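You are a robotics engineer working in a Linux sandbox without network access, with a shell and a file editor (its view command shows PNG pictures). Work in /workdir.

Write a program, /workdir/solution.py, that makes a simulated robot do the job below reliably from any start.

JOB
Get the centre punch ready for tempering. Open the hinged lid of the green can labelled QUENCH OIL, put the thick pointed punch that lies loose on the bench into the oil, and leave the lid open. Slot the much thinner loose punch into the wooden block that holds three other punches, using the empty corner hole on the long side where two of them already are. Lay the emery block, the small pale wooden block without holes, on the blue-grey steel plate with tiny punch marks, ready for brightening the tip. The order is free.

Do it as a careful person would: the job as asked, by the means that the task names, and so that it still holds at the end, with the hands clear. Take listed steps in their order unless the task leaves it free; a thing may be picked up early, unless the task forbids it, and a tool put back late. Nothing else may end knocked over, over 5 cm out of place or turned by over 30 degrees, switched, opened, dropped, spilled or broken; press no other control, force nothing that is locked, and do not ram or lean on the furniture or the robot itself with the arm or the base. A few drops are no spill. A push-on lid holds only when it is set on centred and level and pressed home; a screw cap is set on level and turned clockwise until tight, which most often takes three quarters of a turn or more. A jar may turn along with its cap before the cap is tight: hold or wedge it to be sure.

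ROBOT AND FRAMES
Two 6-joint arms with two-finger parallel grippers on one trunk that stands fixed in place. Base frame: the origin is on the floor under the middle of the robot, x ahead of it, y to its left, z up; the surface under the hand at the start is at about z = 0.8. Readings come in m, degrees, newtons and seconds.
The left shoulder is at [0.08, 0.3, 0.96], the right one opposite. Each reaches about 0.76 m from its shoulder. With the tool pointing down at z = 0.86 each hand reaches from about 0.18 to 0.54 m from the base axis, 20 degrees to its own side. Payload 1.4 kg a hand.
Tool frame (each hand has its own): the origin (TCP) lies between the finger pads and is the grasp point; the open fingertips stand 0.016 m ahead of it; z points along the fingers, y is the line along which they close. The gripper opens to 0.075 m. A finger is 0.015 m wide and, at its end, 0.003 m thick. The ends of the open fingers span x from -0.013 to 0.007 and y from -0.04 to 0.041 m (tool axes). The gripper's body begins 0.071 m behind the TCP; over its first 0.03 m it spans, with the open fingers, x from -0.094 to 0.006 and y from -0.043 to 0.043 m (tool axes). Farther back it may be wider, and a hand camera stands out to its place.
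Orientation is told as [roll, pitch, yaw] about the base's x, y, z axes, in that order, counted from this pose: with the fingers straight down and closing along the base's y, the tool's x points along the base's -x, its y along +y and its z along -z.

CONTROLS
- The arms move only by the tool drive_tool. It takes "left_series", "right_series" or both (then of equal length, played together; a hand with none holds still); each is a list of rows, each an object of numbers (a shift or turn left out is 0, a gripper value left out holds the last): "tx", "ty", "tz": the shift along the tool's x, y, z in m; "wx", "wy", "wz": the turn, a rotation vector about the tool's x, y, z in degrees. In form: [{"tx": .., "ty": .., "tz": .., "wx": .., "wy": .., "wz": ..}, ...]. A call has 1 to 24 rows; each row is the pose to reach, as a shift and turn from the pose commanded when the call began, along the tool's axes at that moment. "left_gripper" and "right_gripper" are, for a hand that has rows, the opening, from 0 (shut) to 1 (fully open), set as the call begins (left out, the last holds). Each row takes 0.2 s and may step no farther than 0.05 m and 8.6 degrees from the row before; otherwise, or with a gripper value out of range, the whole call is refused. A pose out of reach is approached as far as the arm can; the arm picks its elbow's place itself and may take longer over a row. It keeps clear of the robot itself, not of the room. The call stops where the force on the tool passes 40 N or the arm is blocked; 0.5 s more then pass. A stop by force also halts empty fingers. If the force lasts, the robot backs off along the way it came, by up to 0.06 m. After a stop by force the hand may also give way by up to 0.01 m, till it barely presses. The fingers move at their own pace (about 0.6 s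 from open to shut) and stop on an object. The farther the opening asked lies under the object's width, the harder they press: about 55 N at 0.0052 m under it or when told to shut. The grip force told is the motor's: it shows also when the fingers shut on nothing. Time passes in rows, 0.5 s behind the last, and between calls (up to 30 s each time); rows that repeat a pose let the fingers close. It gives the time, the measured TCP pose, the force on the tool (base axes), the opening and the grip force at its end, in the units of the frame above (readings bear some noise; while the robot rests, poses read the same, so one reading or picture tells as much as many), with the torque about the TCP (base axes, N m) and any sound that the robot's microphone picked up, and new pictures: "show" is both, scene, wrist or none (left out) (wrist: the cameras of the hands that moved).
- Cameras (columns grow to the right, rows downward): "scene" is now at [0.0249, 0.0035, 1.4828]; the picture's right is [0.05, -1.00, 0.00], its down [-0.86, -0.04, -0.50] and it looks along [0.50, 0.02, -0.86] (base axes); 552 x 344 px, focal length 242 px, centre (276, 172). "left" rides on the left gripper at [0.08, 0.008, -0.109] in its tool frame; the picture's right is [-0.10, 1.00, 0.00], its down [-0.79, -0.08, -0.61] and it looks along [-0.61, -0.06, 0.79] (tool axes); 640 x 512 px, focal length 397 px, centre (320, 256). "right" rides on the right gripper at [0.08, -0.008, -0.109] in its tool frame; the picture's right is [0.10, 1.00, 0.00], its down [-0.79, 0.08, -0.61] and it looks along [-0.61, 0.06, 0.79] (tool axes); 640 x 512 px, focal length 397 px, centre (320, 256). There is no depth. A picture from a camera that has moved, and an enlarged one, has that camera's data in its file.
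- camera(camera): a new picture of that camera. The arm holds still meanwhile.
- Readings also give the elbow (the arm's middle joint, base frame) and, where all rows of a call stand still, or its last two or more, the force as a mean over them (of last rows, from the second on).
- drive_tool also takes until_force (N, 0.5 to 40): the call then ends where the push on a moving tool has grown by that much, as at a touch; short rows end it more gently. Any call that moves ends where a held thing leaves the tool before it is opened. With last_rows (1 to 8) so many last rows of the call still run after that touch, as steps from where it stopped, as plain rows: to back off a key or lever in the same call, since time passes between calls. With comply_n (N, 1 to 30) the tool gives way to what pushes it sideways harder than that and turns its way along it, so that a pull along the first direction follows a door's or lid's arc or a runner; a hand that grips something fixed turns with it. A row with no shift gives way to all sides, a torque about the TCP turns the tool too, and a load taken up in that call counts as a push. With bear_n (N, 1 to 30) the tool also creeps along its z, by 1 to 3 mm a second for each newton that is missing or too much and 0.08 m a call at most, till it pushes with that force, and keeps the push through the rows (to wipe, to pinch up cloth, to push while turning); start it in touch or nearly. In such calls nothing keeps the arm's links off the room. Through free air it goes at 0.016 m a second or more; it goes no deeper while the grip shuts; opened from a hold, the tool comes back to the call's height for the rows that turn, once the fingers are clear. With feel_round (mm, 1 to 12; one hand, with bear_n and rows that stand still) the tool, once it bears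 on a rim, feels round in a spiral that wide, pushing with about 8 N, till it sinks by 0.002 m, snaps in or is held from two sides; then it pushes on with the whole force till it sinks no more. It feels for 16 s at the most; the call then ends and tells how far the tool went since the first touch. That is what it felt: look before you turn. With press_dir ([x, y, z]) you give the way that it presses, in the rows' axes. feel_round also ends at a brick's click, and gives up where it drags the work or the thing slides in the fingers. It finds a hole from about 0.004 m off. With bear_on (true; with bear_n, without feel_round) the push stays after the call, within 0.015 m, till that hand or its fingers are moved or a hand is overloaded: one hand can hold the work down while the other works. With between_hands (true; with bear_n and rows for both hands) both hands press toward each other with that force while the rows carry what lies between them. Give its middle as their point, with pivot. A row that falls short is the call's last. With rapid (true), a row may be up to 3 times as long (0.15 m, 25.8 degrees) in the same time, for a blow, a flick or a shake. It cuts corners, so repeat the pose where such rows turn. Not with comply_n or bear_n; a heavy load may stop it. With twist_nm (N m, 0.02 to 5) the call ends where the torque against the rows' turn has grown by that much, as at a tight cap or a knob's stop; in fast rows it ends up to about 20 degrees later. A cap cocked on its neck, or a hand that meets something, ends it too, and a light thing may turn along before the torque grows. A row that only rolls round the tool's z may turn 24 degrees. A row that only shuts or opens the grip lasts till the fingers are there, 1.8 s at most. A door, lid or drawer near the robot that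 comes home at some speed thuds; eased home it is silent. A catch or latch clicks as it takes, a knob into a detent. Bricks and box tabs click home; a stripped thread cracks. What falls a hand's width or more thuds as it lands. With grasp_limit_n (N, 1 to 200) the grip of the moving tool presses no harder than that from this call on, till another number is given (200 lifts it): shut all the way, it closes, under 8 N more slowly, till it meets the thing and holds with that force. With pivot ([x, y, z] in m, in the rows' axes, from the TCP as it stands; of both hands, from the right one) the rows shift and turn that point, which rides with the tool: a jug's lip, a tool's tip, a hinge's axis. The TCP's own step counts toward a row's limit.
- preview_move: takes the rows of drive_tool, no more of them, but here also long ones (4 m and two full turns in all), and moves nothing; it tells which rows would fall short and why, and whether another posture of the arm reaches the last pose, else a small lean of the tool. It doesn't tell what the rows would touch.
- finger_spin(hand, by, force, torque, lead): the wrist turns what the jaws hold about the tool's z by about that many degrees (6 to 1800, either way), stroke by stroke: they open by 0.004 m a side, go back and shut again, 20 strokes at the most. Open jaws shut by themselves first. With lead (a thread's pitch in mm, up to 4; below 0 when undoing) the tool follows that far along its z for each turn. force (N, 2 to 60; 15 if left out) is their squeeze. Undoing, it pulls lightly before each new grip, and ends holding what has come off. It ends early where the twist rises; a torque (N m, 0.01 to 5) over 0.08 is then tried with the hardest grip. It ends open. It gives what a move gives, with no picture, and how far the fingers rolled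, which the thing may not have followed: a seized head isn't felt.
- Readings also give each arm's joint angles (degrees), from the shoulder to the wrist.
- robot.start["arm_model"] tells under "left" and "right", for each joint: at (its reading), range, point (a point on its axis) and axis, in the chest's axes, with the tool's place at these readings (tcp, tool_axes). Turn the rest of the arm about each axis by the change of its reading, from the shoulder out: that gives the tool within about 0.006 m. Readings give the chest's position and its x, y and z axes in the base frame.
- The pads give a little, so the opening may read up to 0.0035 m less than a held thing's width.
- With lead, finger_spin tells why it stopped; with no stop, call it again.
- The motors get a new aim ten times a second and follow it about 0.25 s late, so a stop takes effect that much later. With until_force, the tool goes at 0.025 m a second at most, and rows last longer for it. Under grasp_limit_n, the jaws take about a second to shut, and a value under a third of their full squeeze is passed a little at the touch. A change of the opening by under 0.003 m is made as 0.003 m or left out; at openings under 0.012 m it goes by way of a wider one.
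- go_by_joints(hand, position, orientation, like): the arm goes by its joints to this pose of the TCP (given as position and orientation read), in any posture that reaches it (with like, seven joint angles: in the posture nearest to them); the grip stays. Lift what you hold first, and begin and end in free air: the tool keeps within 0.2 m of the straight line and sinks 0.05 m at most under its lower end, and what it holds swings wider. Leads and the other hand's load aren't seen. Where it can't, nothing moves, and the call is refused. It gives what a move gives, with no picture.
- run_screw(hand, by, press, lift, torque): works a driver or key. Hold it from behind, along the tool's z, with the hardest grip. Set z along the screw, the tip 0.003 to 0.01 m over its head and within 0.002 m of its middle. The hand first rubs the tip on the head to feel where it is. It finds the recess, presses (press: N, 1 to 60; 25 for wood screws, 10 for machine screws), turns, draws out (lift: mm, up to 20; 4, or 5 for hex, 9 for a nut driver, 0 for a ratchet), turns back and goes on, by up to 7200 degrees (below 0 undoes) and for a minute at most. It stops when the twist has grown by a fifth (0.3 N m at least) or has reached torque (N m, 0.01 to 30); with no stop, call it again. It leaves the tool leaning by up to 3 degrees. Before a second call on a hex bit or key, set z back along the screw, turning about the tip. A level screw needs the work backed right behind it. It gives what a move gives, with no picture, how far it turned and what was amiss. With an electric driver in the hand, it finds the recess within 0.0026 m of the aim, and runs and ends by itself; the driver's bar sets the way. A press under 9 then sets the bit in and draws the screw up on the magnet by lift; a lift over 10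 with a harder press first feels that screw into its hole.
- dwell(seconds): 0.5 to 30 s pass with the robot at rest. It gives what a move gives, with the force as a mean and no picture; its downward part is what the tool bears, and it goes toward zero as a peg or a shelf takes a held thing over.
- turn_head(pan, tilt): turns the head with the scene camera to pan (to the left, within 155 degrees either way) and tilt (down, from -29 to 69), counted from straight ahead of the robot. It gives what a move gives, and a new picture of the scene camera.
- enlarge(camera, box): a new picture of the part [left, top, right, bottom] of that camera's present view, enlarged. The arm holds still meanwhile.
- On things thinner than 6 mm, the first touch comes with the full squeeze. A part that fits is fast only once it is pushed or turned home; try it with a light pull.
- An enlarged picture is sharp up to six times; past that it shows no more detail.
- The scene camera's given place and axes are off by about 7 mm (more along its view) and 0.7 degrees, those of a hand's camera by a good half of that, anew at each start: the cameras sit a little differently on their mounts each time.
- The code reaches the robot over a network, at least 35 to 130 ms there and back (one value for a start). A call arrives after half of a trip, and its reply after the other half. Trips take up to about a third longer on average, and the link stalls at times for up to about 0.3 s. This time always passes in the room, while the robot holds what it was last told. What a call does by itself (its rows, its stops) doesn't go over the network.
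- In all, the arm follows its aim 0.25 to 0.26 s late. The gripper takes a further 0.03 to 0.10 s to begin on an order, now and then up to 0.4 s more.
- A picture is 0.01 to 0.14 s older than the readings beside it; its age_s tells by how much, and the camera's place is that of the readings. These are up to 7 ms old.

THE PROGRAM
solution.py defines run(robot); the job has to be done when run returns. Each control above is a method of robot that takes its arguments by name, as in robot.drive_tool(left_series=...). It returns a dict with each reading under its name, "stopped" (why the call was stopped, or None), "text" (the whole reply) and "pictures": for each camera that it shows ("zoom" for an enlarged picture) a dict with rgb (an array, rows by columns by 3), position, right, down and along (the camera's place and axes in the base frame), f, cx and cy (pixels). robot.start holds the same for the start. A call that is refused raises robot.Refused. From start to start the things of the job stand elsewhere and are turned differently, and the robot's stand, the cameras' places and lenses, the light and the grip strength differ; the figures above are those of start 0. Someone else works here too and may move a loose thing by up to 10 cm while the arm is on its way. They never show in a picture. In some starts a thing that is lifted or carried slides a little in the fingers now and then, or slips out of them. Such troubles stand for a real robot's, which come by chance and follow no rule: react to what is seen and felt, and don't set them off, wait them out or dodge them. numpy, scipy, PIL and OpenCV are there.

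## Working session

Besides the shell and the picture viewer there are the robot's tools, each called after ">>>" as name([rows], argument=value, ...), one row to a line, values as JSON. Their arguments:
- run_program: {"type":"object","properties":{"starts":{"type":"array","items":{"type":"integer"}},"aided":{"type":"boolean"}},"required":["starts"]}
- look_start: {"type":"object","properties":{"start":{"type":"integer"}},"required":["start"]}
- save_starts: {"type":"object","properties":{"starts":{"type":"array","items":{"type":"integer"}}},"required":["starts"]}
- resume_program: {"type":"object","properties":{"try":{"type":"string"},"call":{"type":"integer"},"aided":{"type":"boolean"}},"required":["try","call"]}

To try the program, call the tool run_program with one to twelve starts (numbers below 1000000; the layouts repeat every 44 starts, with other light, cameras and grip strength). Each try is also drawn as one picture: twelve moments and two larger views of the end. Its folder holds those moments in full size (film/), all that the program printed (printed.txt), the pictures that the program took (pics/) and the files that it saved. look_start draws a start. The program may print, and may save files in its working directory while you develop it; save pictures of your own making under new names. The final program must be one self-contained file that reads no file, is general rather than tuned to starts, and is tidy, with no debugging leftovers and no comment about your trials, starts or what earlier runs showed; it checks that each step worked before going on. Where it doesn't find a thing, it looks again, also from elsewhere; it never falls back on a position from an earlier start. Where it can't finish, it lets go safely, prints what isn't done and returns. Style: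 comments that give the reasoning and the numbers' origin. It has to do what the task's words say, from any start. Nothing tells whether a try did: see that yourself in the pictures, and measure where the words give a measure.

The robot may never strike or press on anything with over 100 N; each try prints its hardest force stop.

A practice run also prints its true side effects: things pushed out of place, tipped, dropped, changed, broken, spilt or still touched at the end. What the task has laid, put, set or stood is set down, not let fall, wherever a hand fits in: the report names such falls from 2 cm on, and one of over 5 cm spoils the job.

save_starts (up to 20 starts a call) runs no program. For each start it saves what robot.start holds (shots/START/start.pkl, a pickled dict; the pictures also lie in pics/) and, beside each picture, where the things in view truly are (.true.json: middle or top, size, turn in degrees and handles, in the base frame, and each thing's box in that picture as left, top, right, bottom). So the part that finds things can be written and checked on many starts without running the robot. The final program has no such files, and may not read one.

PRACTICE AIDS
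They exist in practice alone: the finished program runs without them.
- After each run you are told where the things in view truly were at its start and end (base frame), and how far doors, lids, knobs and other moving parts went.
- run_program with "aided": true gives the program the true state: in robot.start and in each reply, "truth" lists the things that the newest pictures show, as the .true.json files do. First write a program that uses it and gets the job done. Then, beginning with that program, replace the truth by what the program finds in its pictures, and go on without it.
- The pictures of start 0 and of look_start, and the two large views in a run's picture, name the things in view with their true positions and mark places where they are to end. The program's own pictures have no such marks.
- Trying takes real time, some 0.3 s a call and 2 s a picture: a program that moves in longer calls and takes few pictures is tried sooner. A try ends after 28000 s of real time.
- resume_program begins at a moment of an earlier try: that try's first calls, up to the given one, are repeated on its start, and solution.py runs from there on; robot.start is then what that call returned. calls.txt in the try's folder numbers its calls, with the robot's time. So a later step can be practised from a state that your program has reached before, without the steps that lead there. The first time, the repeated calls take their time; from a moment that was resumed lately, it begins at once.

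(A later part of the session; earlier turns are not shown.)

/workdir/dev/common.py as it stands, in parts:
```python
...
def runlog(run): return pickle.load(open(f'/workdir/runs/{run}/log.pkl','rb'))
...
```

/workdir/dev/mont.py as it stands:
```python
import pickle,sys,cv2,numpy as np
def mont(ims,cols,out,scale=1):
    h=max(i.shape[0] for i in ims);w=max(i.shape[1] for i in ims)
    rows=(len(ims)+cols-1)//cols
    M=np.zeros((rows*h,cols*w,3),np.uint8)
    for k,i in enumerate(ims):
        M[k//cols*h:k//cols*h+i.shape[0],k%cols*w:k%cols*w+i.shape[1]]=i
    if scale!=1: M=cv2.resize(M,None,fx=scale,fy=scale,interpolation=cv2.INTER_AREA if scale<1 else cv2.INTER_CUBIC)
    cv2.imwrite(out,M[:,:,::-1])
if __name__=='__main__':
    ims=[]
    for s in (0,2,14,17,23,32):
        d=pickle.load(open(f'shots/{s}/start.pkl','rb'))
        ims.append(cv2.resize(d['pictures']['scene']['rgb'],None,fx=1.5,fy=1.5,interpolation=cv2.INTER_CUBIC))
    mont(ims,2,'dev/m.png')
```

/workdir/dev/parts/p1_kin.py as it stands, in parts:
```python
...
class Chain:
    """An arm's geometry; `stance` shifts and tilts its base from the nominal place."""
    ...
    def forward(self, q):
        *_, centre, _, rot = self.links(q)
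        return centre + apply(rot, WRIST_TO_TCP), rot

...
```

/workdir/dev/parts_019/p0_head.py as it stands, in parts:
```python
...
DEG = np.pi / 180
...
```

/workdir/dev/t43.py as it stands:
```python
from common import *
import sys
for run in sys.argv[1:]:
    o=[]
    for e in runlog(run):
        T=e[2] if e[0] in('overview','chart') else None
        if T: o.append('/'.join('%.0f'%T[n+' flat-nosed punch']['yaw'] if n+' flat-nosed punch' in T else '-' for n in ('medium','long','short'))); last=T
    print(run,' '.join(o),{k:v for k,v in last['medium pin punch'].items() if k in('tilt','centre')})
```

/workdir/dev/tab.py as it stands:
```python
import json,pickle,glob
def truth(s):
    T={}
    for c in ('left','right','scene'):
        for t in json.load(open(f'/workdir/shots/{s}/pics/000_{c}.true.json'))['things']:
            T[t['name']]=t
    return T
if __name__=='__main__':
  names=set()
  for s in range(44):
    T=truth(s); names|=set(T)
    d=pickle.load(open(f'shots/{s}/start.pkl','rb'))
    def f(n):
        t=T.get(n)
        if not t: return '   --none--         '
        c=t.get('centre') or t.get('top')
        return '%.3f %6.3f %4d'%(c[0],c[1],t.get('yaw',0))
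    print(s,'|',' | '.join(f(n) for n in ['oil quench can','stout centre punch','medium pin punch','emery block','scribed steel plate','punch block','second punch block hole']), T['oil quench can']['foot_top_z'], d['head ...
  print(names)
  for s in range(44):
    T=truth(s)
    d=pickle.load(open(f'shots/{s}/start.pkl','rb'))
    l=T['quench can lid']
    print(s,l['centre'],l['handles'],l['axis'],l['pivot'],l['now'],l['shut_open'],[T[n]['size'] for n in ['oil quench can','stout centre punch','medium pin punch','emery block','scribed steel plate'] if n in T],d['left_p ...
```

>>> run_program(starts=[20,23,25,27,28,30,33,34,35,36,37,38], aided=true)

```text
start 20: the program ran to its end; ended at 394 s after 219 calls; force stops 0; side effects: none; picture: runs/021_start20/film.png
truly, at the start (base frame, m): quench can lid middle [0.519, 0.036, 0.986], turned to -0.0 degrees (shut 0.0, open 105.0); stout centre punch middle [0.378, -0.143, 0.811], turned 70.0 degrees; oil quench can middle [0.517, 0.035, 0.89], turned 131.0 degrees; medium pin punch middle [0.378, 0.246, 0.807], turned -98.0 degrees; second punch block hole top [0.438, 0.189, 0.812], turned -90.0 degrees; emery block middle [0.438, -0.298, 0.811], turned -69.0 degrees; scribed steel plate middle [0.582, -0.166, 0.806], turned 156.0 degrees; punch block middle [0.48, 0.21, 0.83], turned -90.0 degrees; medium flat-nosed punch middle [0.48, 0.189, 0.877], turned -7.0 degrees; long flat-nosed punch middle [0.522, 0.231, 0.887], turned -17.0 degrees; short flat-nosed punch middle [0.522, 0.189, 0.872], turned -18.0 degrees; punch drawer middle [0.47, 0.389, 0.692], slid to 0.0 (shut 0.0, open 0.33); abrasives drawer middle [0.47, -0.18, 0.692], slid to 0.0 (shut 0.0, open 0.33); wire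 brush middle [0.717, 0.309, 0.814], turned -86.0 degrees; forge gas knob middle [0.737, -0.388, 0.835], turned to 0.0 degrees (shut 0.0, open 160.0); beeswax tin middle [0.65, 0.55, 0.811], turned -90.0 degrees
truly, at the end (base frame, m): quench can lid middle [0.459, -0.016, 1.042], turned to 105.0 degrees (shut 0.0, open 105.0); stout centre punch middle [0.515, 0.017, 0.861], turned -101.0 degrees; oil quench can middle [0.517, 0.035, 0.89], turned 131.0 degrees; medium pin punch middle [0.43, 0.181, 0.871], turned -138.0 degrees; second punch block hole top [0.438, 0.189, 0.812], turned -90.0 degrees; emery block middle [0.581, -0.167, 0.823], turned -24.0 degrees; scribed steel plate middle [0.582, -0.166, 0.806], turned 156.0 degrees; vice jaw middle [0.29, 0.775, 0.87], slid to 0.0 (shut 0.0, open 0.08); vice screw bar middle [0.215, 0.775, 0.846], turned to 0.0 degrees (shut 0.0, open 200.0)
truly, parts that move: quench can lid turns from 0 (shut) to 105 (open) degrees: -0 at the start, -0 to 105 on the way, 105 at the end; punch drawer slides from 0 (shut) to 330 (open) mm: 0 at the start, 0 to 0 on the way, 0 at the end; abrasives drawer slides from 0 (shut) to 330 (open) mm: 0 at the start, 0 to 0 on the way, 0 at the end; forge gas knob turns from 0 (shut) to 160 (open) degrees: 0 at the start, 0 to 0 on the way, 0 at the end; forge door turns from 0 (shut) to 110 (open) degrees: 0 at the start, 0 to 0 on the way, 0 at the end; vice jaw slides from 0 (shut) to 80 (open) mm: 0 at the start, 0 to 0 on the way, 0 at the end; vice screw bar turns from 0 (shut) to 200 (open) degrees: 0 at the start, 0 to 0 on the way, 0 at the end; spark button slides from 0 (shut) to 6 (open) mm: -0 at the start, -0 to -0 on the way, -0 at the end
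The job is done.

start 23: the program ran to its end; ended at 367 s after 213 calls; force stops 0; side effects: none; picture: runs/021_start23/film.png
truly, at the start (base frame, m): quench can lid middle [0.633, 0.168, 0.986], turned to -0.0 degrees (shut 0.0, open 105.0); stout centre punch middle [0.453, -0.006, 0.811], turned -6.0 degrees; oil quench can middle [0.631, 0.169, 0.89], turned 57.0 degrees; medium pin punch middle [0.425, 0.12, 0.807], turned -168.0 degrees; second punch block hole top [0.488, 0.289, 0.812], turned -90.0 degrees; emery block middle [0.469, -0.063, 0.811], turned -2.0 degrees; scribed steel plate middle [0.645, -0.059, 0.806], turned -71.0 degrees; medium flat-nosed punch middle [0.53, 0.289, 0.877], turned -7.0 degrees; punch block middle [0.53, 0.31, 0.83], turned -90.0 degrees; short flat-nosed punch middle [0.572, 0.289, 0.872], turned -18.0 degrees; long flat-nosed punch middle [0.572, 0.331, 0.887], turned -17.0 degrees; punch drawer middle [0.52, 0.489, 0.692], slid to 0.0 (shut 0.0, open 0.33); abrasives drawer middle [0.52, -0.08, 0.692], slid to 0.0 (shut 0.0, open 0.33); wire brush middle [0.767, 0.409, 0.814], turned -86.0 degrees; forge gas knob middle [0.787, -0.288, 0.835], turned to 0.0 degrees (shut 0.0, open 160.0); rusty steel plate middle [0.76, -0.535, 0.805], turned -2.0 degrees
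truly, at the end (base frame, m): quench can lid middle [0.566, 0.211, 1.042], turned to 105.0 degrees (shut 0.0, open 105.0); stout centre punch middle [0.644, 0.187, 0.863], turned 45.0 degrees; oil quench can middle [0.631, 0.169, 0.89], turned 57.0 degrees; medium pin punch middle [0.48, 0.281, 0.872], turned -132.0 degrees; second punch block hole top [0.488, 0.289, 0.812], turned -90.0 degrees; emery block middle [0.644, -0.063, 0.823], turned -61.0 degrees; scribed steel plate middle [0.645, -0.059, 0.806], turned -71.0 degrees; vice screw bar middle [0.265, 0.875, 0.846], turned to 0.0 degrees (shut 0.0, open 200.0); vice jaw middle [0.34, 0.875, 0.87], slid to 0.0 (shut 0.0, open 0.08)
truly, parts that move: quench can lid turns from 0 (shut) to 105 (open) degrees: -0 at the start, -0 to 105 on the way, 105 at the end; punch drawer slides from 0 (shut) to 330 (open) mm: 0 at the start, 0 to 0 on the way, 0 at the end; abrasives drawer slides from 0 (shut) to 330 (open) mm: 0 at the start, 0 to 0 on the way, 0 at the end; forge gas knob turns from 0 (shut) to 160 (open) degrees: 0 at the start, 0 to 0 on the way, 0 at the end; vice screw bar turns from 0 (shut) to 200 (open) degrees: 0 at the start, 0 to 0 on the way, 0 at the end; vice jaw slides from 0 (shut) to 80 (open) mm: 0 at the start, 0 to 0 on the way, 0 at the end; spark button slides from 0 (shut) to 6 (open) mm: -0 at the start, -0 to -0 on the way, -0 at the end; forge door turns from 0 (shut) to 110 (open) degrees: 0 at the start, 0 to 0 on the way, 0 at the end
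The job is done.

start 25: the program ran to its end; ended at 359 s after 207 calls; force stops 0; side effects: none; picture: runs/021_start25/film.png
truly, at the start (base frame, m): quench can lid middle [0.615, 0.101, 0.986], turned to -0.0 degrees (shut 0.0, open 105.0); stout centre punch middle [0.424, -0.036, 0.811], turned -131.0 degrees; oil quench can middle [0.614, 0.099, 0.89], turned 165.0 degrees; medium pin punch middle [0.439, 0.259, 0.807], turned 86.0 degrees; second punch block hole top [0.538, 0.239, 0.812], turned -90.0 degrees; emery block middle [0.512, -0.157, 0.811], turned 44.0 degrees; scribed steel plate middle [0.733, -0.216, 0.806], turned 147.0 degrees; medium flat-nosed punch middle [0.58, 0.239, 0.877], turned -7.0 degrees; punch block middle [0.58, 0.26, 0.83], turned -90.0 degrees; long flat-nosed punch middle [0.622, 0.281, 0.887], turned -17.0 degrees; short flat-nosed punch middle [0.622, 0.239, 0.872], turned -18.0 degrees; punch drawer middle [0.57, 0.439, 0.692], slid to 0.0 (shut 0.0, open 0.33); abrasives drawer middle [0.57, -0.13, 0.692], slid to 0.0 (shut 0.0, open 0.33); wire brush middle [0.817, 0.359, 0.814], turned -86.0 degrees; forge gas knob middle [0.837, -0.338, 0.835], turned to 0.0 degrees (shut 0.0, open 160.0)
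truly, at the end (base frame, m): quench can lid middle [0.594, 0.025, 1.042], turned to 105.0 degrees (shut 0.0, open 105.0); stout centre punch middle [0.594, 0.104, 0.862], turned -17.0 degrees; oil quench can middle [0.614, 0.099, 0.89], turned 165.0 degrees; medium pin punch middle [0.532, 0.242, 0.872], turned -33.0 degrees; second punch block hole top [0.538, 0.239, 0.812], turned -90.0 degrees; emery block middle [0.732, -0.214, 0.823], turned -12.0 degrees; scribed steel plate middle [0.733, -0.216, 0.806], turned 148.0 degrees; vice jaw middle [0.39, 0.825, 0.87], slid to 0.0 (shut 0.0, open 0.08)
truly, parts that move: quench can lid turns from 0 (shut) to 105 (open) degrees: -0 at the start, -0 to 105 on the way, 105 at the end; punch drawer slides from 0 (shut) to 330 (open) mm: 0 at the start, 0 to 0 on the way, 0 at the end; abrasives drawer slides from 0 (shut) to 330 (open) mm: 0 at the start, 0 to 0 on the way, 0 at the end; forge gas knob turns from 0 (shut) to 160 (open) degrees: 0 at the start, 0 to 0 on the way, 0 at the end; vice screw bar turns from 0 (shut) to 200 (open) degrees: 0 at the start, 0 to 0 on the way, 0 at the end; vice jaw slides from 0 (shut) to 80 (open) mm: 0 at the start, 0 to 0 on the way, 0 at the end; bench grinder wheels turns from 0 (shut) to 180 (open) degrees: 0 at the start, 0 to 0 on the way, 0 at the end; bench grinder switch turns from -7 (shut) to 7 (open) degrees: -7 at the start, -7 to -7 on the way, -7 at the end
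The job is done.

start 27: the program ran to its end; ended at 399 s after 222 calls; force stops 0; side effects: none; picture: runs/021_start27/film.png
truly, at the start (base frame, m): quench can lid middle [0.54, 0.016, 0.986], turned to -0.0 degrees (shut 0.0, open 105.0); stout centre punch middle [0.559, -0.209, 0.811], turned -177.0 degrees; oil quench can middle [0.538, 0.016, 0.89], turned 103.0 degrees; medium pin punch middle [0.475, 0.119, 0.807], turned -11.0 degrees; second punch block hole top [0.538, 0.189, 0.812], turned -90.0 degrees; emery block middle [0.544, -0.35, 0.811], turned -163.0 degrees; scribed steel plate middle [0.739, -0.111, 0.806], turned 76.0 degrees; punch block middle [0.58, 0.21, 0.83], turned -90.0 degrees; medium flat-nosed punch middle [0.58, 0.189, 0.877], turned -7.0 degrees; long flat-nosed punch middle [0.622, 0.231, 0.887], turned -17.0 degrees; short flat-nosed punch middle [0.622, 0.189, 0.872], turned -18.0 degrees; punch drawer middle [0.57, 0.389, 0.692], slid to 0.0 (shut 0.0, open 0.33); abrasives drawer middle [0.57, -0.18, 0.692], slid to 0.0 (shut 0.0, open 0.33); wire brush middle [0.817, 0.309, 0.814], turned -86.0 degrees
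truly, at the end (base frame, m): quench can lid middle [0.463, -0.001, 1.042], turned to 105.0 degrees (shut 0.0, open 105.0); oil quench can middle [0.538, 0.016, 0.89], turned 103.0 degrees; medium pin punch middle [0.532, 0.186, 0.872], turned 91.0 degrees; second punch block hole top [0.538, 0.189, 0.812], turned -90.0 degrees; emery block middle [0.736, -0.112, 0.823], turned -166.0 degrees; scribed steel plate middle [0.739, -0.111, 0.806], turned 76.0 degrees; vice screw bar middle [0.315, 0.775, 0.846], turned to 0.0 degrees (shut 0.0, open 200.0); vice jaw middle [0.39, 0.775, 0.87], slid to 0.0 (shut 0.0, open 0.08)
truly, parts that move: quench can lid turns from 0 (shut) to 105 (open) degrees: -0 at the start, -0 to 105 on the way, 105 at the end; punch drawer slides from 0 (shut) to 330 (open) mm: 0 at the start, 0 to 0 on the way, 0 at the end; abrasives drawer slides from 0 (shut) to 330 (open) mm: 0 at the start, 0 to 0 on the way, 0 at the end; vice screw bar turns from 0 (shut) to 200 (open) degrees: 0 at the start, 0 to 0 on the way, 0 at the end; vice jaw slides from 0 (shut) to 80 (open) mm: 0 at the start, 0 to 0 on the way, 0 at the end; bench grinder switch turns from -7 (shut) to 7 (open) degrees: -7 at the start, -7 to -7 on the way, -7 at the end; forge gas knob turns from 0 (shut) to 160 (open) degrees: 0 at the start, 0 to 0 on the way, 0 at the end; spark button slides from 0 (shut) to 6 (open) mm: -0 at the start, -0 to -0 on the way, -0 at the end
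The job is done.

start 28: the program ran to its end; ended at 369 s after 228 calls; force stops 0; side effects: none; picture: runs/021_start28/film.png
truly, at the start (base frame, m): quench can lid middle [0.512, 0.301, 0.986], turned to -0.0 degrees (shut 0.0, open 105.0); stout centre punch middle [0.429, 0.146, 0.811], turned 134.0 degrees; oil quench can middle [0.511, 0.303, 0.89], turned 20.0 degrees; medium pin punch middle [0.373, 0.442, 0.807], turned -168.0 degrees; emery block middle [0.413, -0.022, 0.811], turned 82.0 degrees; scribed steel plate middle [0.693, 0.221, 0.806], turned -48.0 degrees; punch block middle [0.53, 0.46, 0.83], turned -90.0 degrees; abrasives drawer middle [0.52, 0.07, 0.692], slid to 0.0 (shut 0.0, open 0.33); rusty steel plate middle [0.76, -0.385, 0.805], turned -2.0 degrees; forge gas knob middle [0.787, -0.138, 0.835], turned to 0.0 degrees (shut 0.0, open 160.0); punch drawer middle [0.52, 0.639, 0.692], slid to 0.0 (shut 0.0, open 0.33)
truly, at the end (base frame, m): quench can lid middle [0.485, 0.376, 1.042], turned to 105.0 degrees (shut 0.0, open 105.0); stout centre punch middle [0.518, 0.322, 0.862], turned -110.0 degrees; oil quench can middle [0.511, 0.303, 0.89], turned 20.0 degrees; medium pin punch middle [0.484, 0.442, 0.872], turned 48.0 degrees; second punch block hole top [0.488, 0.439, 0.812], turned -90.0 degrees; emery block middle [0.691, 0.22, 0.823], turned -168.0 degrees; scribed steel plate middle [0.693, 0.221, 0.806], turned -48.0 degrees; medium flat-nosed punch middle [0.53, 0.439, 0.877], turned -47.0 degrees; punch block middle [0.53, 0.46, 0.83], turned -90.0 degrees; long flat-nosed punch middle [0.572, 0.481, 0.887], turned -49.0 degrees
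truly, parts that move: quench can lid turns from 0 (shut) to 105 (open) degrees: -0 at the start, -0 to 105 on the way, 105 at the end; abrasives drawer slides from 0 (shut) to 330 (open) mm: 0 at the start, 0 to 0 on the way, 0 at the end; forge gas knob turns from 0 (shut) to 160 (open) degrees: 0 at the start, 0 to 0 on the way, 0 at the end; punch drawer slides from 0 (shut) to 330 (open) mm: 0 at the start, 0 to 0 on the way, 0 at the end; spark button slides from 0 (shut) to 6 (open) mm: -0 at the start, -0 to -0 on the way, -0 at the end; forge door turns from 0 (shut) to 110 (open) degrees: 0 at the start, 0 to 0 on the way, 0 at the end
The job is done.

start 30: the program ran to its end; ended at 459 s after 254 calls; force stops 0; side effects: none; picture: runs/021_start30/film.png
truly, at the start (base frame, m): quench can lid middle [0.615, 0.146, 0.986], turned to -0.0 degrees (shut 0.0, open 105.0); stout centre punch middle [0.397, 0.087, 0.811], turned 61.0 degrees; oil quench can middle [0.613, 0.146, 0.89], turned 87.0 degrees; medium pin punch middle [0.329, 0.204, 0.807], turned 18.0 degrees; second punch block hole top [0.438, 0.289, 0.812], turned -90.0 degrees; emery block middle [0.521, -0.214, 0.811], turned 96.0 degrees; scribed steel plate middle [0.669, -0.029, 0.806], turned 65.0 degrees; medium flat-nosed punch middle [0.48, 0.289, 0.877], turned -7.0 degrees; punch block middle [0.48, 0.31, 0.83], turned -90.0 degrees; short flat-nosed punch middle [0.522, 0.289, 0.872], turned -18.0 degrees; long flat-nosed punch middle [0.522, 0.331, 0.887], turned -17.0 degrees; punch drawer middle [0.47, 0.489, 0.692], slid to 0.0 (shut 0.0, open 0.33); abrasives drawer middle [0.47, -0.08, 0.692], slid to 0.0 (shut 0.0, open 0.33); wire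 brush middle [0.717, 0.409, 0.814], turned -86.0 degrees; forge gas knob middle [0.737, -0.288, 0.835], turned to 0.0 degrees (shut 0.0, open 160.0); rusty steel plate middle [0.71, -0.535, 0.805], turned -2.0 degrees
truly, at the end (base frame, m): quench can lid middle [0.536, 0.15, 1.042], turned to 105.0 degrees (shut 0.0, open 105.0); stout centre punch middle [0.607, 0.127, 0.862], turned 75.0 degrees; oil quench can middle [0.613, 0.146, 0.89], turned 87.0 degrees; medium pin punch middle [0.433, 0.29, 0.872], turned 13.0 degrees; emery block middle [0.669, -0.029, 0.823], turned 25.0 degrees; scribed steel plate middle [0.669, -0.029, 0.806], turned 65.0 degrees; vice jaw middle [0.29, 0.875, 0.87], slid to 0.0 (shut 0.0, open 0.08)
truly, parts that move: quench can lid turns from 0 (shut) to 105 (open) degrees: -0 at the start, -0 to 105 on the way, 105 at the end; punch drawer slides from 0 (shut) to 330 (open) mm: 0 at the start, 0 to 0 on the way, 0 at the end; abrasives drawer slides from 0 (shut) to 330 (open) mm: 0 at the start, 0 to 0 on the way, 0 at the end; forge gas knob turns from 0 (shut) to 160 (open) degrees: 0 at the start, 0 to 0 on the way, 0 at the end; forge door turns from 0 (shut) to 110 (open) degrees: 0 at the start, 0 to 0 on the way, 0 at the end; vice jaw slides from 0 (shut) to 80 (open) mm: 0 at the start, 0 to 0 on the way, 0 at the end; vice screw bar turns from 0 (shut) to 200 (open) degrees: 0 at the start, 0 to 0 on the way, 0 at the end; bench grinder wheels turns from 0 (shut) to 180 (open) degrees: 0 at the start, 0 to 0 on the way, 0 at the end
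The job is done.

start 33: the program ran to its end; ended at 353 s after 207 calls; force stops 0; side effects: none; picture: runs/021_start33/film.png
truly, at the start (base frame, m): quench can lid middle [0.649, 0.001, 0.986], turned to -0.0 degrees (shut 0.0, open 105.0); stout centre punch middle [0.417, -0.185, 0.811], turned -169.0 degrees; oil quench can middle [0.65, 0.0, 0.89], turned -136.0 degrees; medium pin punch middle [0.391, 0.016, 0.807], turned 37.0 degrees; second punch block hole top [0.488, 0.189, 0.812], turned -90.0 degrees; emery block middle [0.579, -0.315, 0.811], turned -18.0 degrees; scribed steel plate middle [0.694, -0.191, 0.806], turned -125.0 degrees; punch block middle [0.53, 0.21, 0.83], turned -90.0 degrees; medium flat-nosed punch middle [0.53, 0.189, 0.877], turned -7.0 degrees; long flat-nosed punch middle [0.572, 0.231, 0.887], turned -17.0 degrees; short flat-nosed punch middle [0.572, 0.189, 0.872], turned -18.0 degrees; punch drawer middle [0.52, 0.389, 0.692], slid to 0.0 (shut 0.0, open 0.33); abrasives drawer middle [0.52, -0.18, 0.692], slid to 0.0 (shut 0.0, open 0.33); wire brush middle [0.767, 0.309, 0.814], turned -86.0 degrees; beeswax tin middle [0.7, 0.55, 0.811], turned -90.0 degrees; forge gas knob middle [0.787, -0.388, 0.835], turned to 0.0 degrees (shut 0.0, open 160.0)
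truly, at the end (base frame, m): quench can lid middle [0.703, -0.056, 1.042], turned to 105.0 degrees (shut 0.0, open 105.0); oil quench can middle [0.65, 0.0, 0.89], turned -136.0 degrees; medium pin punch middle [0.48, 0.186, 0.872], turned -169.0 degrees; second punch block hole top [0.488, 0.189, 0.812], turned -90.0 degrees; emery block middle [0.694, -0.191, 0.823], turned 44.0 degrees; scribed steel plate middle [0.694, -0.191, 0.806], turned -125.0 degrees; vice screw bar middle [0.265, 0.775, 0.846], turned to 0.0 degrees (shut 0.0, open 200.0); vice jaw middle [0.34, 0.775, 0.87], slid to 0.0 (shut 0.0, open 0.08)
truly, parts that move: quench can lid turns from 0 (shut) to 105 (open) degrees: -0 at the start, -0 to 105 on the way, 105 at the end; punch drawer slides from 0 (shut) to 330 (open) mm: 0 at the start, 0 to 0 on the way, 0 at the end; abrasives drawer slides from 0 (shut) to 330 (open) mm: 0 at the start, 0 to 0 on the way, 0 at the end; forge gas knob turns from 0 (shut) to 160 (open) degrees: 0 at the start, 0 to 0 on the way, 0 at the end; vice screw bar turns from 0 (shut) to 200 (open) degrees: 0 at the start, 0 to 0 on the way, 0 at the end; vice jaw slides from 0 (shut) to 80 (open) mm: 0 at the start, 0 to 0 on the way, 0 at the end; bench grinder wheels turns from 0 (shut) to 180 (open) degrees: 0 at the start, 0 to 0 on the way, 0 at the end; spark button slides from 0 (shut) to 6 (open) mm: -0 at the start, -0 to -0 on the way, -0 at the end
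The job is done.

start 34: the program ran to its end; ended at 381 s after 240 calls; force stops 0; side effects: none; picture: runs/021_start34/film.png
truly, at the start (base frame, m): quench can lid middle [0.56, 0.096, 0.986], turned to -0.0 degrees (shut 0.0, open 105.0); stout centre punch middle [0.452, 0.07, 0.811], turned 75.0 degrees; oil quench can middle [0.562, 0.096, 0.89], turned -93.0 degrees; medium pin punch middle [0.479, 0.2, 0.807], turned 20.0 degrees; second punch block hole top [0.538, 0.289, 0.812], turned -90.0 degrees; emery block middle [0.556, -0.253, 0.811], turned 150.0 degrees; scribed steel plate middle [0.708, -0.089, 0.806], turned -69.0 degrees; medium flat-nosed punch middle [0.58, 0.289, 0.877], turned -7.0 degrees; punch block middle [0.58, 0.31, 0.83], turned -90.0 degrees; short flat-nosed punch middle [0.622, 0.289, 0.872], turned -18.0 degrees; long flat-nosed punch middle [0.622, 0.331, 0.887], turned -17.0 degrees; punch drawer middle [0.57, 0.489, 0.692], slid to 0.0 (shut 0.0, open 0.33); abrasives drawer middle [0.57, -0.08, 0.692], slid to 0.0 (shut 0.0, open 0.33); wire brush middle [0.817, 0.409, 0.814], turned -86.0 degrees; forge gas knob middle [0.837, -0.288, 0.835], turned to 0.0 degrees (shut 0.0, open 160.0)
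truly, at the end (base frame, m): quench can lid middle [0.639, 0.092, 1.042], turned to 105.0 degrees (shut 0.0, open 105.0); stout centre punch middle [0.583, 0.098, 0.862], turned -168.0 degrees; oil quench can middle [0.562, 0.096, 0.89], turned -93.0 degrees; medium pin punch middle [0.534, 0.285, 0.872], turned 122.0 degrees; second punch block hole top [0.538, 0.289, 0.812], turned -90.0 degrees; emery block middle [0.711, -0.09, 0.823], turned -158.0 degrees; scribed steel plate middle [0.708, -0.089, 0.806], turned -69.0 degrees; vice screw bar middle [0.315, 0.875, 0.846], turned to 0.0 degrees (shut 0.0, open 200.0); vice jaw middle [0.39, 0.875, 0.87], slid to 0.0 (shut 0.0, open 0.08)
truly, parts that move: quench can lid turns from 0 (shut) to 105 (open) degrees: -0 at the start, -0 to 105 on the way, 105 at the end; punch drawer slides from 0 (shut) to 330 (open) mm: 0 at the start, 0 to 0 on the way, 0 at the end; abrasives drawer slides from 0 (shut) to 330 (open) mm: 0 at the start, 0 to 0 on the way, 0 at the end; forge gas knob turns from 0 (shut) to 160 (open) degrees: 0 at the start, 0 to 0 on the way, 0 at the end; vice screw bar turns from 0 (shut) to 200 (open) degrees: 0 at the start, 0 to 0 on the way, 0 at the end; vice jaw slides from 0 (shut) to 80 (open) mm: 0 at the start, 0 to 0 on the way, 0 at the end; bench grinder switch turns from -7 (shut) to 7 (open) degrees: -7 at the start, -7 to -7 on the way, -7 at the end; forge door turns from 0 (shut) to 110 (open) degrees: 0 at the start, 0 to 0 on the way, 0 at the end
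The job is done.

start 35: the program ran to its end; ended at 360 s after 212 calls; force stops 0; side effects: none; picture: runs/021_start35/film.png
truly, at the start (base frame, m): quench can lid middle [0.612, 0.186, 0.986], turned to -0.0 degrees (shut 0.0, open 105.0); stout centre punch middle [0.401, 0.003, 0.811], turned 133.0 degrees; oil quench can middle [0.614, 0.186, 0.89], turned -91.0 degrees; medium pin punch middle [0.369, 0.252, 0.807], turned -146.0 degrees; second punch block hole top [0.488, 0.289, 0.812], turned -90.0 degrees; emery block middle [0.423, -0.218, 0.811], turned -72.0 degrees; scribed steel plate middle [0.657, 0.055, 0.806], turned 19.0 degrees; medium flat-nosed punch middle [0.53, 0.289, 0.877], turned -7.0 degrees; punch block middle [0.53, 0.31, 0.83], turned -90.0 degrees; short flat-nosed punch middle [0.572, 0.289, 0.872], turned -18.0 degrees; long flat-nosed punch middle [0.572, 0.331, 0.887], turned -17.0 degrees; punch drawer middle [0.52, 0.489, 0.692], slid to 0.0 (shut 0.0, open 0.33); abrasives drawer middle [0.52, -0.08, 0.692], slid to 0.0 (shut 0.0, open 0.33); wire brush middle [0.767, 0.409, 0.814], turned -86.0 degrees; forge gas knob middle [0.787, -0.288, 0.835], turned to 0.0 degrees (shut 0.0, open 160.0); rusty steel plate middle [0.76, -0.535, 0.805], turned -2.0 degrees
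truly, at the end (base frame, m): quench can lid middle [0.691, 0.184, 1.042], turned to 105.0 degrees (shut 0.0, open 105.0); oil quench can middle [0.614, 0.186, 0.89], turned -91.0 degrees; medium pin punch middle [0.482, 0.285, 0.872], turned 14.0 degrees; second punch block hole top [0.488, 0.289, 0.812], turned -90.0 degrees; emery block middle [0.656, 0.053, 0.823], turned -2.0 degrees; scribed steel plate middle [0.657, 0.055, 0.806], turned 19.0 degrees
truly, parts that move: quench can lid turns from 0 (shut) to 105 (open) degrees: -0 at the start, -0 to 105 on the way, 105 at the end; punch drawer slides from 0 (shut) to 330 (open) mm: 0 at the start, 0 to 0 on the way, 0 at the end; abrasives drawer slides from 0 (shut) to 330 (open) mm: 0 at the start, 0 to 0 on the way, 0 at the end; forge gas knob turns from 0 (shut) to 160 (open) degrees: 0 at the start, 0 to 0 on the way, 0 at the end; bench grinder wheels turns from 0 (shut) to 180 (open) degrees: 0 at the start, 0 to 0 on the way, 0 at the end; bench grinder switch turns from -7 (shut) to 7 (open) degrees: -7 at the start, -7 to -7 on the way, -7 at the end; forge door turns from 0 (shut) to 110 (open) degrees: 0 at the start, 0 to 0 on the way, 0 at the end; spark button slides from 0 (shut) to 6 (open) mm: -0 at the start, -0 to -0 on the way, -0 at the end
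The job is done.

start 36: the program ran to its end; ended at 410 s after 241 calls; force stops 0; side effects: none; picture: runs/021_start36/film.png
truly, at the start (base frame, m): quench can lid middle [0.677, 0.027, 0.986], turned to -0.0 degrees (shut 0.0, open 105.0); stout centre punch middle [0.474, -0.023, 0.811], turned 23.0 degrees; oil quench can middle [0.677, 0.029, 0.89], turned -4.0 degrees; medium pin punch middle [0.54, 0.07, 0.807], turned -1.0 degrees; second punch block hole top [0.538, 0.189, 0.812], turned -90.0 degrees; emery block middle [0.471, -0.212, 0.811], turned -64.0 degrees; scribed steel plate middle [0.643, -0.124, 0.806], turned 6.0 degrees; punch block middle [0.58, 0.21, 0.83], turned -90.0 degrees; medium flat-nosed punch middle [0.58, 0.189, 0.877], turned -7.0 degrees; long flat-nosed punch middle [0.622, 0.231, 0.887], turned -17.0 degrees; short flat-nosed punch middle [0.622, 0.189, 0.872], turned -18.0 degrees; punch drawer middle [0.57, 0.389, 0.692], slid to 0.0 (shut 0.0, open 0.33); abrasives drawer middle [0.57, -0.18, 0.692], slid to 0.0 (shut 0.0, open 0.33); wire brush middle [0.817, 0.309, 0.814], turned -86.0 degrees; beeswax tin middle [0.75, 0.55, 0.811], turned -90.0 degrees
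truly, at the end (base frame, m): quench can lid middle [0.682, 0.106, 1.042], turned to 105.0 degrees (shut 0.0, open 105.0); stout centre punch middle [0.688, 0.012, 0.862], turned 128.0 degrees; oil quench can middle [0.677, 0.029, 0.89], turned -4.0 degrees; medium pin punch middle [0.532, 0.189, 0.872], turned 63.0 degrees; second punch block hole top [0.538, 0.189, 0.812], turned -90.0 degrees; emery block middle [0.641, -0.123, 0.823], turned 6.0 degrees; scribed steel plate middle [0.643, -0.124, 0.806], turned 6.0 degrees; vice screw bar middle [0.315, 0.775, 0.846], turned to 0.0 degrees (shut 0.0, open 200.0); vice jaw middle [0.39, 0.775, 0.87], slid to 0.0 (shut 0.0, open 0.08)
truly, parts that move: quench can lid turns from 0 (shut) to 105 (open) degrees: -0 at the start, -0 to 105 on the way, 105 at the end; punch drawer slides from 0 (shut) to 330 (open) mm: 0 at the start, 0 to 0 on the way, 0 at the end; abrasives drawer slides from 0 (shut) to 330 (open) mm: 0 at the start, 0 to 0 on the way, 0 at the end; vice screw bar turns from 0 (shut) to 200 (open) degrees: 0 at the start, 0 to 0 on the way, 0 at the end; vice jaw slides from 0 (shut) to 80 (open) mm: 0 at the start, 0 to 0 on the way, 0 at the end; bench grinder switch turns from -7 (shut) to 7 (open) degrees: -7 at the start, -7 to -7 on the way, -7 at the end; forge gas knob turns from 0 (shut) to 160 (open) degrees: 0 at the start, 0 to 0 on the way, 0 at the end; spark button slides from 0 (shut) to 6 (open) mm: -0 at the start, -0 to -0 on the way, -0 at the end
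The job is done.

start 37: the program ran to its end; ended at 377 s after 213 calls; force stops 0; side effects: none; picture: runs/021_start37/film.png
truly, at the start (base frame, m): quench can lid middle [0.574, 0.068, 0.986], turned to -0.0 degrees (shut 0.0, open 105.0); stout centre punch middle [0.537, -0.069, 0.811], turned -66.0 degrees; oil quench can middle [0.576, 0.068, 0.89], turned -95.0 degrees; medium pin punch middle [0.411, 0.05, 0.807], turned -40.0 degrees; second punch block hole top [0.488, 0.239, 0.812], turned -90.0 degrees; emery block middle [0.392, -0.233, 0.811], turned -20.0 degrees; scribed steel plate middle [0.654, -0.199, 0.806], turned 101.0 degrees; medium flat-nosed punch middle [0.53, 0.239, 0.877], turned -7.0 degrees; punch block middle [0.53, 0.26, 0.83], turned -90.0 degrees; long flat-nosed punch middle [0.572, 0.281, 0.887], turned -17.0 degrees; short flat-nosed punch middle [0.572, 0.239, 0.872], turned -18.0 degrees; punch drawer middle [0.52, 0.439, 0.692], slid to 0.0 (shut 0.0, open 0.33); abrasives drawer middle [0.52, -0.13, 0.692], slid to 0.0 (shut 0.0, open 0.33); wire brush middle [0.767, 0.359, 0.814], turned -86.0 degrees; forge gas knob middle [0.787, -0.338, 0.835], turned to 0.0 degrees (shut 0.0, open 160.0)
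truly, at the end (base frame, m): quench can lid middle [0.653, 0.061, 1.042], turned to 105.0 degrees (shut 0.0, open 105.0); stout centre punch middle [0.558, 0.055, 0.863], turned -150.0 degrees; oil quench can middle [0.576, 0.068, 0.89], turned -95.0 degrees; medium pin punch middle [0.498, 0.245, 0.869], turned 11.0 degrees; second punch block hole top [0.488, 0.239, 0.812], turned -90.0 degrees; emery block middle [0.654, -0.2, 0.823], turned -39.0 degrees; scribed steel plate middle [0.654, -0.199, 0.806], turned 101.0 degrees
truly, parts that move: quench can lid turns from 0 (shut) to 105 (open) degrees: -0 at the start, -0 to 105 on the way, 105 at the end; punch drawer slides from 0 (shut) to 330 (open) mm: 0 at the start, 0 to 0 on the way, 0 at the end; abrasives drawer slides from 0 (shut) to 330 (open) mm: 0 at the start, 0 to 0 on the way, 0 at the end; forge gas knob turns from 0 (shut) to 160 (open) degrees: 0 at the start, 0 to 0 on the way, 0 at the end; vice jaw slides from 0 (shut) to 80 (open) mm: 0 at the start, 0 to 0 on the way, 0 at the end; bench grinder wheels turns from 0 (shut) to 180 (open) degrees: 0 at the start, 0 to 0 on the way, 0 at the end; bench grinder switch turns from -7 (shut) to 7 (open) degrees: -7 at the start, -7 to -7 on the way, -7 at the end; forge door turns from 0 (shut) to 110 (open) degrees: 0 at the start, 0 to 0 on the way, 0 at the end
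The job is done.

start 38: the program ran to its end; ended at 500 s after 292 calls; force stops 0; side effects: none; picture: runs/021_start38/film.png
truly, at the start (base frame, m): quench can lid middle [0.528, 0.039, 0.986], turned to -0.0 degrees (shut 0.0, open 105.0); stout centre punch middle [0.368, -0.029, 0.811], turned -135.0 degrees; oil quench can middle [0.528, 0.037, 0.89], turned -177.0 degrees; medium pin punch middle [0.432, 0.17, 0.807], turned 26.0 degrees; second punch block hole top [0.488, 0.239, 0.812], turned -90.0 degrees; emery block middle [0.569, -0.284, 0.811], turned -53.0 degrees; scribed steel plate middle [0.725, -0.122, 0.806], turned -43.0 degrees; medium flat-nosed punch middle [0.53, 0.239, 0.877], turned -7.0 degrees; punch block middle [0.53, 0.26, 0.83], turned -90.0 degrees; long flat-nosed punch middle [0.572, 0.281, 0.887], turned -17.0 degrees; short flat-nosed punch middle [0.572, 0.239, 0.872], turned -18.0 degrees; punch drawer middle [0.52, 0.439, 0.692], slid to 0.0 (shut 0.0, open 0.33); abrasives drawer middle [0.52, -0.13, 0.692], slid to 0.0 (shut 0.0, open 0.33); wire brush middle [0.767, 0.359, 0.814], turned -86.0 degrees; forge gas knob middle [0.787, -0.338, 0.835], turned to 0.0 degrees (shut 0.0, open 160.0); beeswax tin middle [0.7, 0.6, 0.811], turned -90.0 degrees
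truly, at the end (base frame, m): quench can lid middle [0.532, -0.04, 1.042], turned to 105.0 degrees (shut 0.0, open 105.0); stout centre punch middle [0.546, 0.034, 0.861], turned -13.0 degrees; oil quench can middle [0.528, 0.037, 0.89], turned -177.0 degrees; medium pin punch middle [0.483, 0.242, 0.872], turned -26.0 degrees; second punch block hole top [0.488, 0.239, 0.812], turned -90.0 degrees; emery block middle [0.726, -0.123, 0.823], turned -4.0 degrees; scribed steel plate middle [0.725, -0.122, 0.806], turned -43.0 degrees; vice screw bar middle [0.265, 0.825, 0.846], turned to 0.0 degrees (shut 0.0, open 200.0); vice jaw middle [0.34, 0.825, 0.87], slid to 0.0 (shut 0.0, open 0.08)
truly, parts that move: quench can lid turns from 0 (shut) to 105 (open) degrees: -0 at the start, -0 to 105 on the way, 105 at the end; punch drawer slides from 0 (shut) to 330 (open) mm: 0 at the start, 0 to 0 on the way, 0 at the end; abrasives drawer slides from 0 (shut) to 330 (open) mm: 0 at the start, 0 to 0 on the way, 0 at the end; forge gas knob turns from 0 (shut) to 160 (open) degrees: 0 at the start, 0 to 0 on the way, 0 at the end; vice screw bar turns from 0 (shut) to 200 (open) degrees: 0 at the start, 0 to 0 on the way, 0 at the end; vice jaw slides from 0 (shut) to 80 (open) mm: 0 at the start, 0 to 0 on the way, 0 at the end; bench grinder switch turns from -7 (shut) to 7 (open) degrees: -7 at the start, -7 to -7 on the way, -7 at the end; spark button slides from 0 (shut) to 6 (open) mm: -0 at the start, -0 to -0 on the way, -0 at the end
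Looking again: the left hand was stopped: stopped in row 8 (left hand): the arm was blocked; the commanded pose is now the measured one
The job is done.
```

```bash
cd /workdir/dev; python3 t43.py $(cd ../runs; ls -d 021*) | sed 's/ -7.*{/ /'; cd ../runs; grep "thin" 021_start37/notes.txt | grep "plan\|put"; grep "hold entry 0.01" 021_start37/notes.txt;  grep -v " find \| lid \|share\| hole " 021_start38/notes.txt | cut -c1-200 | tail -32
```

```text
021_start20 'centre': [0.43, 0.181, 0.871], 'tilt': 102}
021_start23 'centre': [0.48, 0.281, 0.872], 'tilt': 100}
021_start25 'centre': [0.532, 0.242, 0.872], 'tilt': 90}
021_start27 'centre': [0.532, 0.186, 0.872], 'tilt': 90}
021_start28 'centre': [0.484, 0.442, 0.872], 'tilt': 90}
021_start30 'centre': [0.433, 0.29, 0.872], 'tilt': 90}
021_start33 'centre': [0.48, 0.186, 0.872], 'tilt': 98}
021_start34 'centre': [0.534, 0.285, 0.872], 'tilt': 90}
021_start35 'centre': [0.482, 0.285, 0.872], 'tilt': 89}
021_start36 'centre': [0.532, 0.189, 0.872], 'tilt': 90}
021_start37 'centre': [0.498, 0.245, 0.869], 'tilt': 70}
021_start38 'centre': [0.483, 0.242, 0.872], 'tilt': 90}
116 plan thin left 1.94 True
138 put thin True [-1.4 -0.1 -1.0] [1.0 0.2 1.7] true err [ 0.  3. -4.] yaw/tilt 5.0 85 (model elev 83)
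135 hold entry 0.013 true err [ 1.  1. -3.] yaw/tilt 6.0 84 (model elev 83)
104 put emery True [-0.2 -0.5 -4.6] [-0.5 -0.5 1.9] true err [-2. -4. -0.] yaw/tilt -4.0 0 (model elev -0)
119 survey ['emery'] off [8. 6.] can 1,0,0 rack -1,-0,0 emery 2,2,2 plate 3,1,1 thick 2,1,0 thin -5,-3,0
119 plan thin left 3.53 False
122 sight left 123 [0.5 0.6 0.6]
127 take thin left [-0.3 -0.2 -2.1] 0.044
135 hold entry 0.0131 true err [-2. -5. -2.] yaw/tilt -101.0 2 (model elev -0)
137 put thin False [-2.1 0.5 -2.5] [0.7 -0.8 1.2] true err [-3. -7. -3.] yaw/tilt -100.0 2 (model elev 0)
152 survey ['emery'] off [8. 6.] can 1,0,0 rack -1,-0,0 emery 2,2,2 plate 3,1,1 thick 2,1,0 thin 1,7,0
152 plan thin left 0.284 True
156 sight left 83 [0.8 -1.5 -0.6]
163 take thin left [-0.1 1.2 -0.5] 0.044
171 hold entry 0.0134 true err [-1.  1. -0.] yaw/tilt -15.0 89 (model elev 89)
172 enter [-1.8 -0.3 -3.1] [-0.2 -1.0 1.6]
174 put thin True [-2.1 -0.2 -3.1] [1.1 0.0 2.3] true err [-2. -0. -0.] yaw/tilt -142.0 90 (model elev 89)
188 survey ['emery', 'thin'] off [8. 6.] can 1,0,0 rack -1,-0,0 emery 2,2,2 plate 3,1,1 thick 2,1,0 thin 4,-3,26
197 knob right 0.0218 [0.4 -1.1 -1.2]
201 swung 0.0218 [0.7 0.5 0.3] [0.0 1.6 2.0] (99.4, [0.528, 0.037, 0.89])
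216 survey ['emery', 'lid', 'thin'] off [7. 6.] can 1,0,3 rack -1,-0,0 emery 3,2,2 plate 4,1,1 thick 3,1,0 thin 4,-4,26
216 plan thick left 2.54 True
220 sight left 78 [-0.1 -0.5 -0.0]
225 take thick left [1.1 -0.6 -0.4] 0.052
233 hold entry 0.0214 true err [-3.  2. -1.] yaw/tilt -43.0 84 (model elev 84)
234 TROUBLE the left hand was stopped: stopped in row 8 (left hand): the arm was blocked; the commanded pose is now the measured one
238 hold entry 0.0214 true err [-4.  3. -1.] yaw/tilt -104.0 6 (model elev -0)
240 put thick False [-12.1 9.9 -15.9] [-0.1 1.6 -0.8] true err [-3.  1.  1.] yaw/tilt -104.0 5 (model elev 2)
255 survey ['emery', 'lid', 'thin'] off [7. 6.] can 1,0,3 rack -1,-0,0 emery 3,2,2 plate 4,1,1 thick 2,0,-0 thin 4,-4,26
255 plan thick left 4.38 True
259 sight left 161 [-2.4 0.3 -0.4]
267 take thick left [0.6 0.1 -0.7] 0.0599
275 hold entry 0.0214 true err [-4.  1. -3.] yaw/tilt -12.0 79 (model elev 78)
277 put thick True [-0.1 -0.2 -0.9] [-0.2 -0.1 -0.4] true err [-5. -0. -1.] yaw/tilt -12.0 79 (model elev 78)
292 survey ['emery', 'lid', 'thick', 'thin'] off [7. 6.] can 1,0,3 rack -1,-0,0 emery 3,2,2 plate 4,1,1 thin 4,-4,26
```

```bash
cd /workdir/dev; cat > t46.py <<'E'
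from common import *
import sys
run=sys.argv[1]; L=runlog(run)
idx=[i for i,e in enumerate(L) if e[0]=='send' and e[6]]
print(idx)
i0=idx[int(sys.argv[2])]
for e in L[i0-6:i0+int(sys.argv[3])]:
    if e[0]=='send':
        c=Chain(e[1]); print('send',len(e[2]),'aim',(e[2][-1]/DEG).round(1),'miss',((e[2][-1]-e[3])/DEG).round(1),'pos',c.forward(e[3])[0],'F',e[4],e[7],e[6] or '')
        if e[6]: print((e[2]/DEG).round(1)); print(e[8][:1500])
    elif e[0]=='settle': print('settle',e[2],(e[4]*1e3).round(1))
E
python3 t46.py 021_start38 0 16
```

```text
[234, 236, 237]
send 24 aim [ 49.2  19.6  74.9 -14.4  90.7 -27.3] miss [-0.1 -2.8  0.7 -4.4  0.  -0. ] pos [ 0.476 -0.15   1.211] F [ 4.8 -6.6  1.4] 399.6 
send 15 aim [ 31.9   1.6 123.3 -47.6  92.6   0.4] miss [-0.  -1.5 -0.4 -4.1 -0.   0.3] pos [0.497 0.036 1.109] F [ 4.5 -3.4 -2.2] 403.1 
settle 0 [-0.8  0.2  1.9]
send 5 aim [ 32.3   1.4 123.5 -47.8  93.5   0.4] miss [ 0.1 -1.6 -0.5 -4.2  0.2  0.1] pos [0.496 0.036 1.109] F [ 3.9 -2.  -1.6] 404.7 
settle 1 [0.6 0.5 1.6]
send 5 aim [ 31.8   1.4 122.5 -48.   92.6   0.4] miss [-0.1 -1.9 -1.8 -7.3 -0.  -0.1] pos [0.495 0.037 1.091] F [ 0.4  0.4 -0.6] 406.8 stopped in row 5 (left hand): the arm was blocked; the commanded pose is now the measured one
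[[ 32.1   1.4 123.1 -47.9  93.1   0.4]
 [ 32.    1.4 122.8 -47.9  92.8   0.4]
 [ 31.9   1.4 122.6 -48.   92.7   0.4]
 [ 31.8   1.4 122.5 -48.   92.6   0.4]
 [ 31.8   1.4 122.5 -48.   92.6   0.4]]
time: 406.8
left_position: [0.4949, 0.037, 1.0905]
left_orientation: [-169.1, -86.9, 139.7]
left_force: [0.4, 0.4, -0.6]
left_ft_torque: [-0.04, 0.0, 0.0]
left_finger_gap: 0.0214
left_grip_force: 52.5
left_joint angles: [32.0, 3.3, 0.0, 124.3, -40.7, 92.7, 0.5]
left_elbow: [0.0898, 0.2811, 1.224]
right_position: [0.192, -0.6005, 1.0591]
right_orientation: [-3.0, -36.8, -62.9]
right_force: [0.8, 0.1, 1.2]
right_ft_torque: [0.01, 0.0, -0.02]
right_finger_gap: 0.0749
right_grip_force: 0.0
right_joint angles: [-65.2, -10.1, 0.0, 100.7, 52.5, 91.7, -1.8]
right_elbow: [0.049, -0.2758, 1.2201]
left joints allow a turn about the tool's z of: [110.0, -110.0]
chest position: [-0.0, 0.0001, 0.96]
chest axes: [[1.0, 0.0, 0.0], [0.0, 1.0, 0.0], [0.0, 0.0, 1.0]]
head pan, tilt: [4.9, 52.1]
stops so far: 1
stopped in row 5 (left hand): the arm was blocked; the commanded pose is now the measured one
settle 2 [ 3.  -1.2 20.2]
send 5 aim [ 32.2   2.4 123.4 -43.6  93.2  -0.3] miss [ 0.1 -1.2 -1.1 -4.6  0.3 -0.3] pos [0.494 0.038 1.079] F [-0.3 -0.2 -0.9] 408.9 stopped in row 5 (left hand): the arm was blocked; the commanded pose is now the measured one
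[[ 32.1   3.  123.9 -41.8  92.8   0.2]
 [ 32.1   2.7 123.7 -42.7  93.   -0.1]
 [ 32.2   2.5 123.5 -43.3  93.1  -0.2]
 [ 32.2   2.4 123.4 -43.6  93.2  -0.3]
 [ 32.2   2.4 123.4 -43.6  93.2  -0.3]]
time: 408.9
left_position: [0.494, 0.0375, 1.0793]
left_orientation: [-175.1, -89.1, 145.9]
left_force: [-0.3, -0.2, -0.9]
left_ft_torque: [-0.04, 0.0, 0.04]
left_finger_gap: 0.0214
left_grip_force: 52.1
left_joint angles: [32.1, 3.6, 0.0, 124.6, -39.1, 92.9, 0.0]
left_elbow: [0.0909, 0.281, 1.2231]
right_position: [0.192, -0.6005, 1.059]
right_orientation: [-3.0, -36.8, -62.9]
right_force: [-0.2, -0.6, 0.4]
right_ft_torque: [-0.01, -0.03, -0.02]
right_finger_gap: 0.0749
right_grip_force: 0.0
right_joint angles: [-65.2, -10.1, 0.0, 100.7, 52.5, 91.7, -1.8]
right_elbow: [0.049, -0.2758, 1.2201]
left joints allow a turn about the tool's z of: [110.0, -110.0]
chest position: [-0.0, 0.0001, 0.96]
chest axes: [[1.0, 0.0, 0.0], [0.0, 1.0, 0.0], [0.0, 0.0, 1.0]]
head pan, tilt: [4.9, 52.1]
stops so far: 2
stopped in row 5 (left hand): the arm was blocked; the commanded pose is now the measured one
send 8 aim [ 31.9  12.9 133.2 -67.5  92.8   0.1] miss [-0.1 -0.9  0.5 -5.  -0.1  0.4] pos [0.499 0.036 1.028] F [-0.1  0.1 -1.2] 411.7 stopped in row 8 (left hand): the arm was blocked; the commanded pose is now the measured one
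[[ 32.1   3.8 124.9 -44.7  92.9   0. ]
 [ 32.1   5.  126.7 -48.7  92.9   0. ]
 [ 32.    6.4 128.3 -52.7  92.9   0.1]
 [ 32.    8.  129.8 -56.7  92.9   0.1]
 [ 31.9   9.7 131.2 -60.8  92.8   0.1]
 [ 31.9  11.4 132.3 -64.6  92.8   0.1]
 [ 31.9  12.5 132.9 -66.7  92.8   0.1]
 [ 31.9  12.9 133.2 -67.5  92.8   0.1]]
time: 411.7
left_position: [0.4986, 0.036, 1.028]
left_orientation: [-179.8, -83.8, 150.7]
left_force: [-0.1, 0.1, -1.2]
left_ft_torque: [-0.04, -0.02, 0.0]
left_finger_gap: 0.0214
left_grip_force: 51.9
left_joint angles: [32.0, 13.8, 0.0, 132.6, -62.7, 92.9, -0.3]
left_elbow: [0.13, 0.256, 1.2162]
right_position: [0.192, -0.6005, 1.059]
right_orientation: [-3.0, -36.8, -62.9]
right_force: [0.3, -1.2, 0.4]
right_ft_torque: [0.03, 0.0, 0.03]
right_finger_gap: 0.0749
right_grip_force: 0.0
right_joint angles: [-65.2, -10.1, 0.0, 100.7, 52.5, 91.7, -1.8]
right_elbow: [0.049, -0.2758, 1.2201]
left joints allow a turn about the tool's z of: [110.0, -110.0]
chest position: [-0.0, 0.0001, 0.96]
chest axes: [[1.0, 0.0, -0.0001], [0.0, 1.0, 0.0], [0.0001, 0.0, 1.0]]
head pan, tilt: [4.9, 52.1]
stops so far: 3
stopped in row 8 (left hand): the arm was blocked; the commanded pose is now the measured one
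send 24 aim [ 50.3  37.3  64.1  34.   90.2 -22.7] miss [-0.1  2.  -2.3  1.5 -0.7  0.3] pos [ 0.438 -0.125  0.988] F [-0.8  1.6 -3.6] 420.7 
send 13 aim [ 52.3  59.9  35.9  76.9  92.4 -48.7] miss [-0.1  0.3  0.2  2.  -0.5 -0.3] pos [ 0.403 -0.078  0.89 ] F [-2.   1.9 -4.2] 423.9 
settle 0 [-9.7  5.4 -6.6]
send 5 aim [ 52.7  60.2  37.7  78.4  90.7 -48.7] miss [ 0.1  0.4  0.7  2.  -1.3  0.1] pos [ 0.393 -0.072  0.882] F [ 3.5 -3.3 -2.4] 425.4 
settle 1 [ 0.3  0.  -0.2]
send 10 aim [ 52.5  59.6  50.9  62.5  91.8 -48.1] miss [ 0.   0.8  2.1  0.7 -0.8  0.6] pos [ 0.405 -0.082  0.84 ] F [-0.1  1.6 -0.8] 428.1 
send 1 aim [ 52.5  59.6  50.9  62.5  91.8 -48.1] miss [ 0.1  0.8  1.5  1.4 -0.8  0.7] pos [ 0.406 -0.081  0.837] F [ 0.5 -1.4  0.1] 429.4 
send 7 aim [ 52.6  60.6  36.4  76.7  91.4 -48.1] miss [ 0.1  1.5  1.4  1.2 -1.8  0.4] pos [ 0.403 -0.079  0.898] F [-1.3  1.   0.4] 431.4 
```

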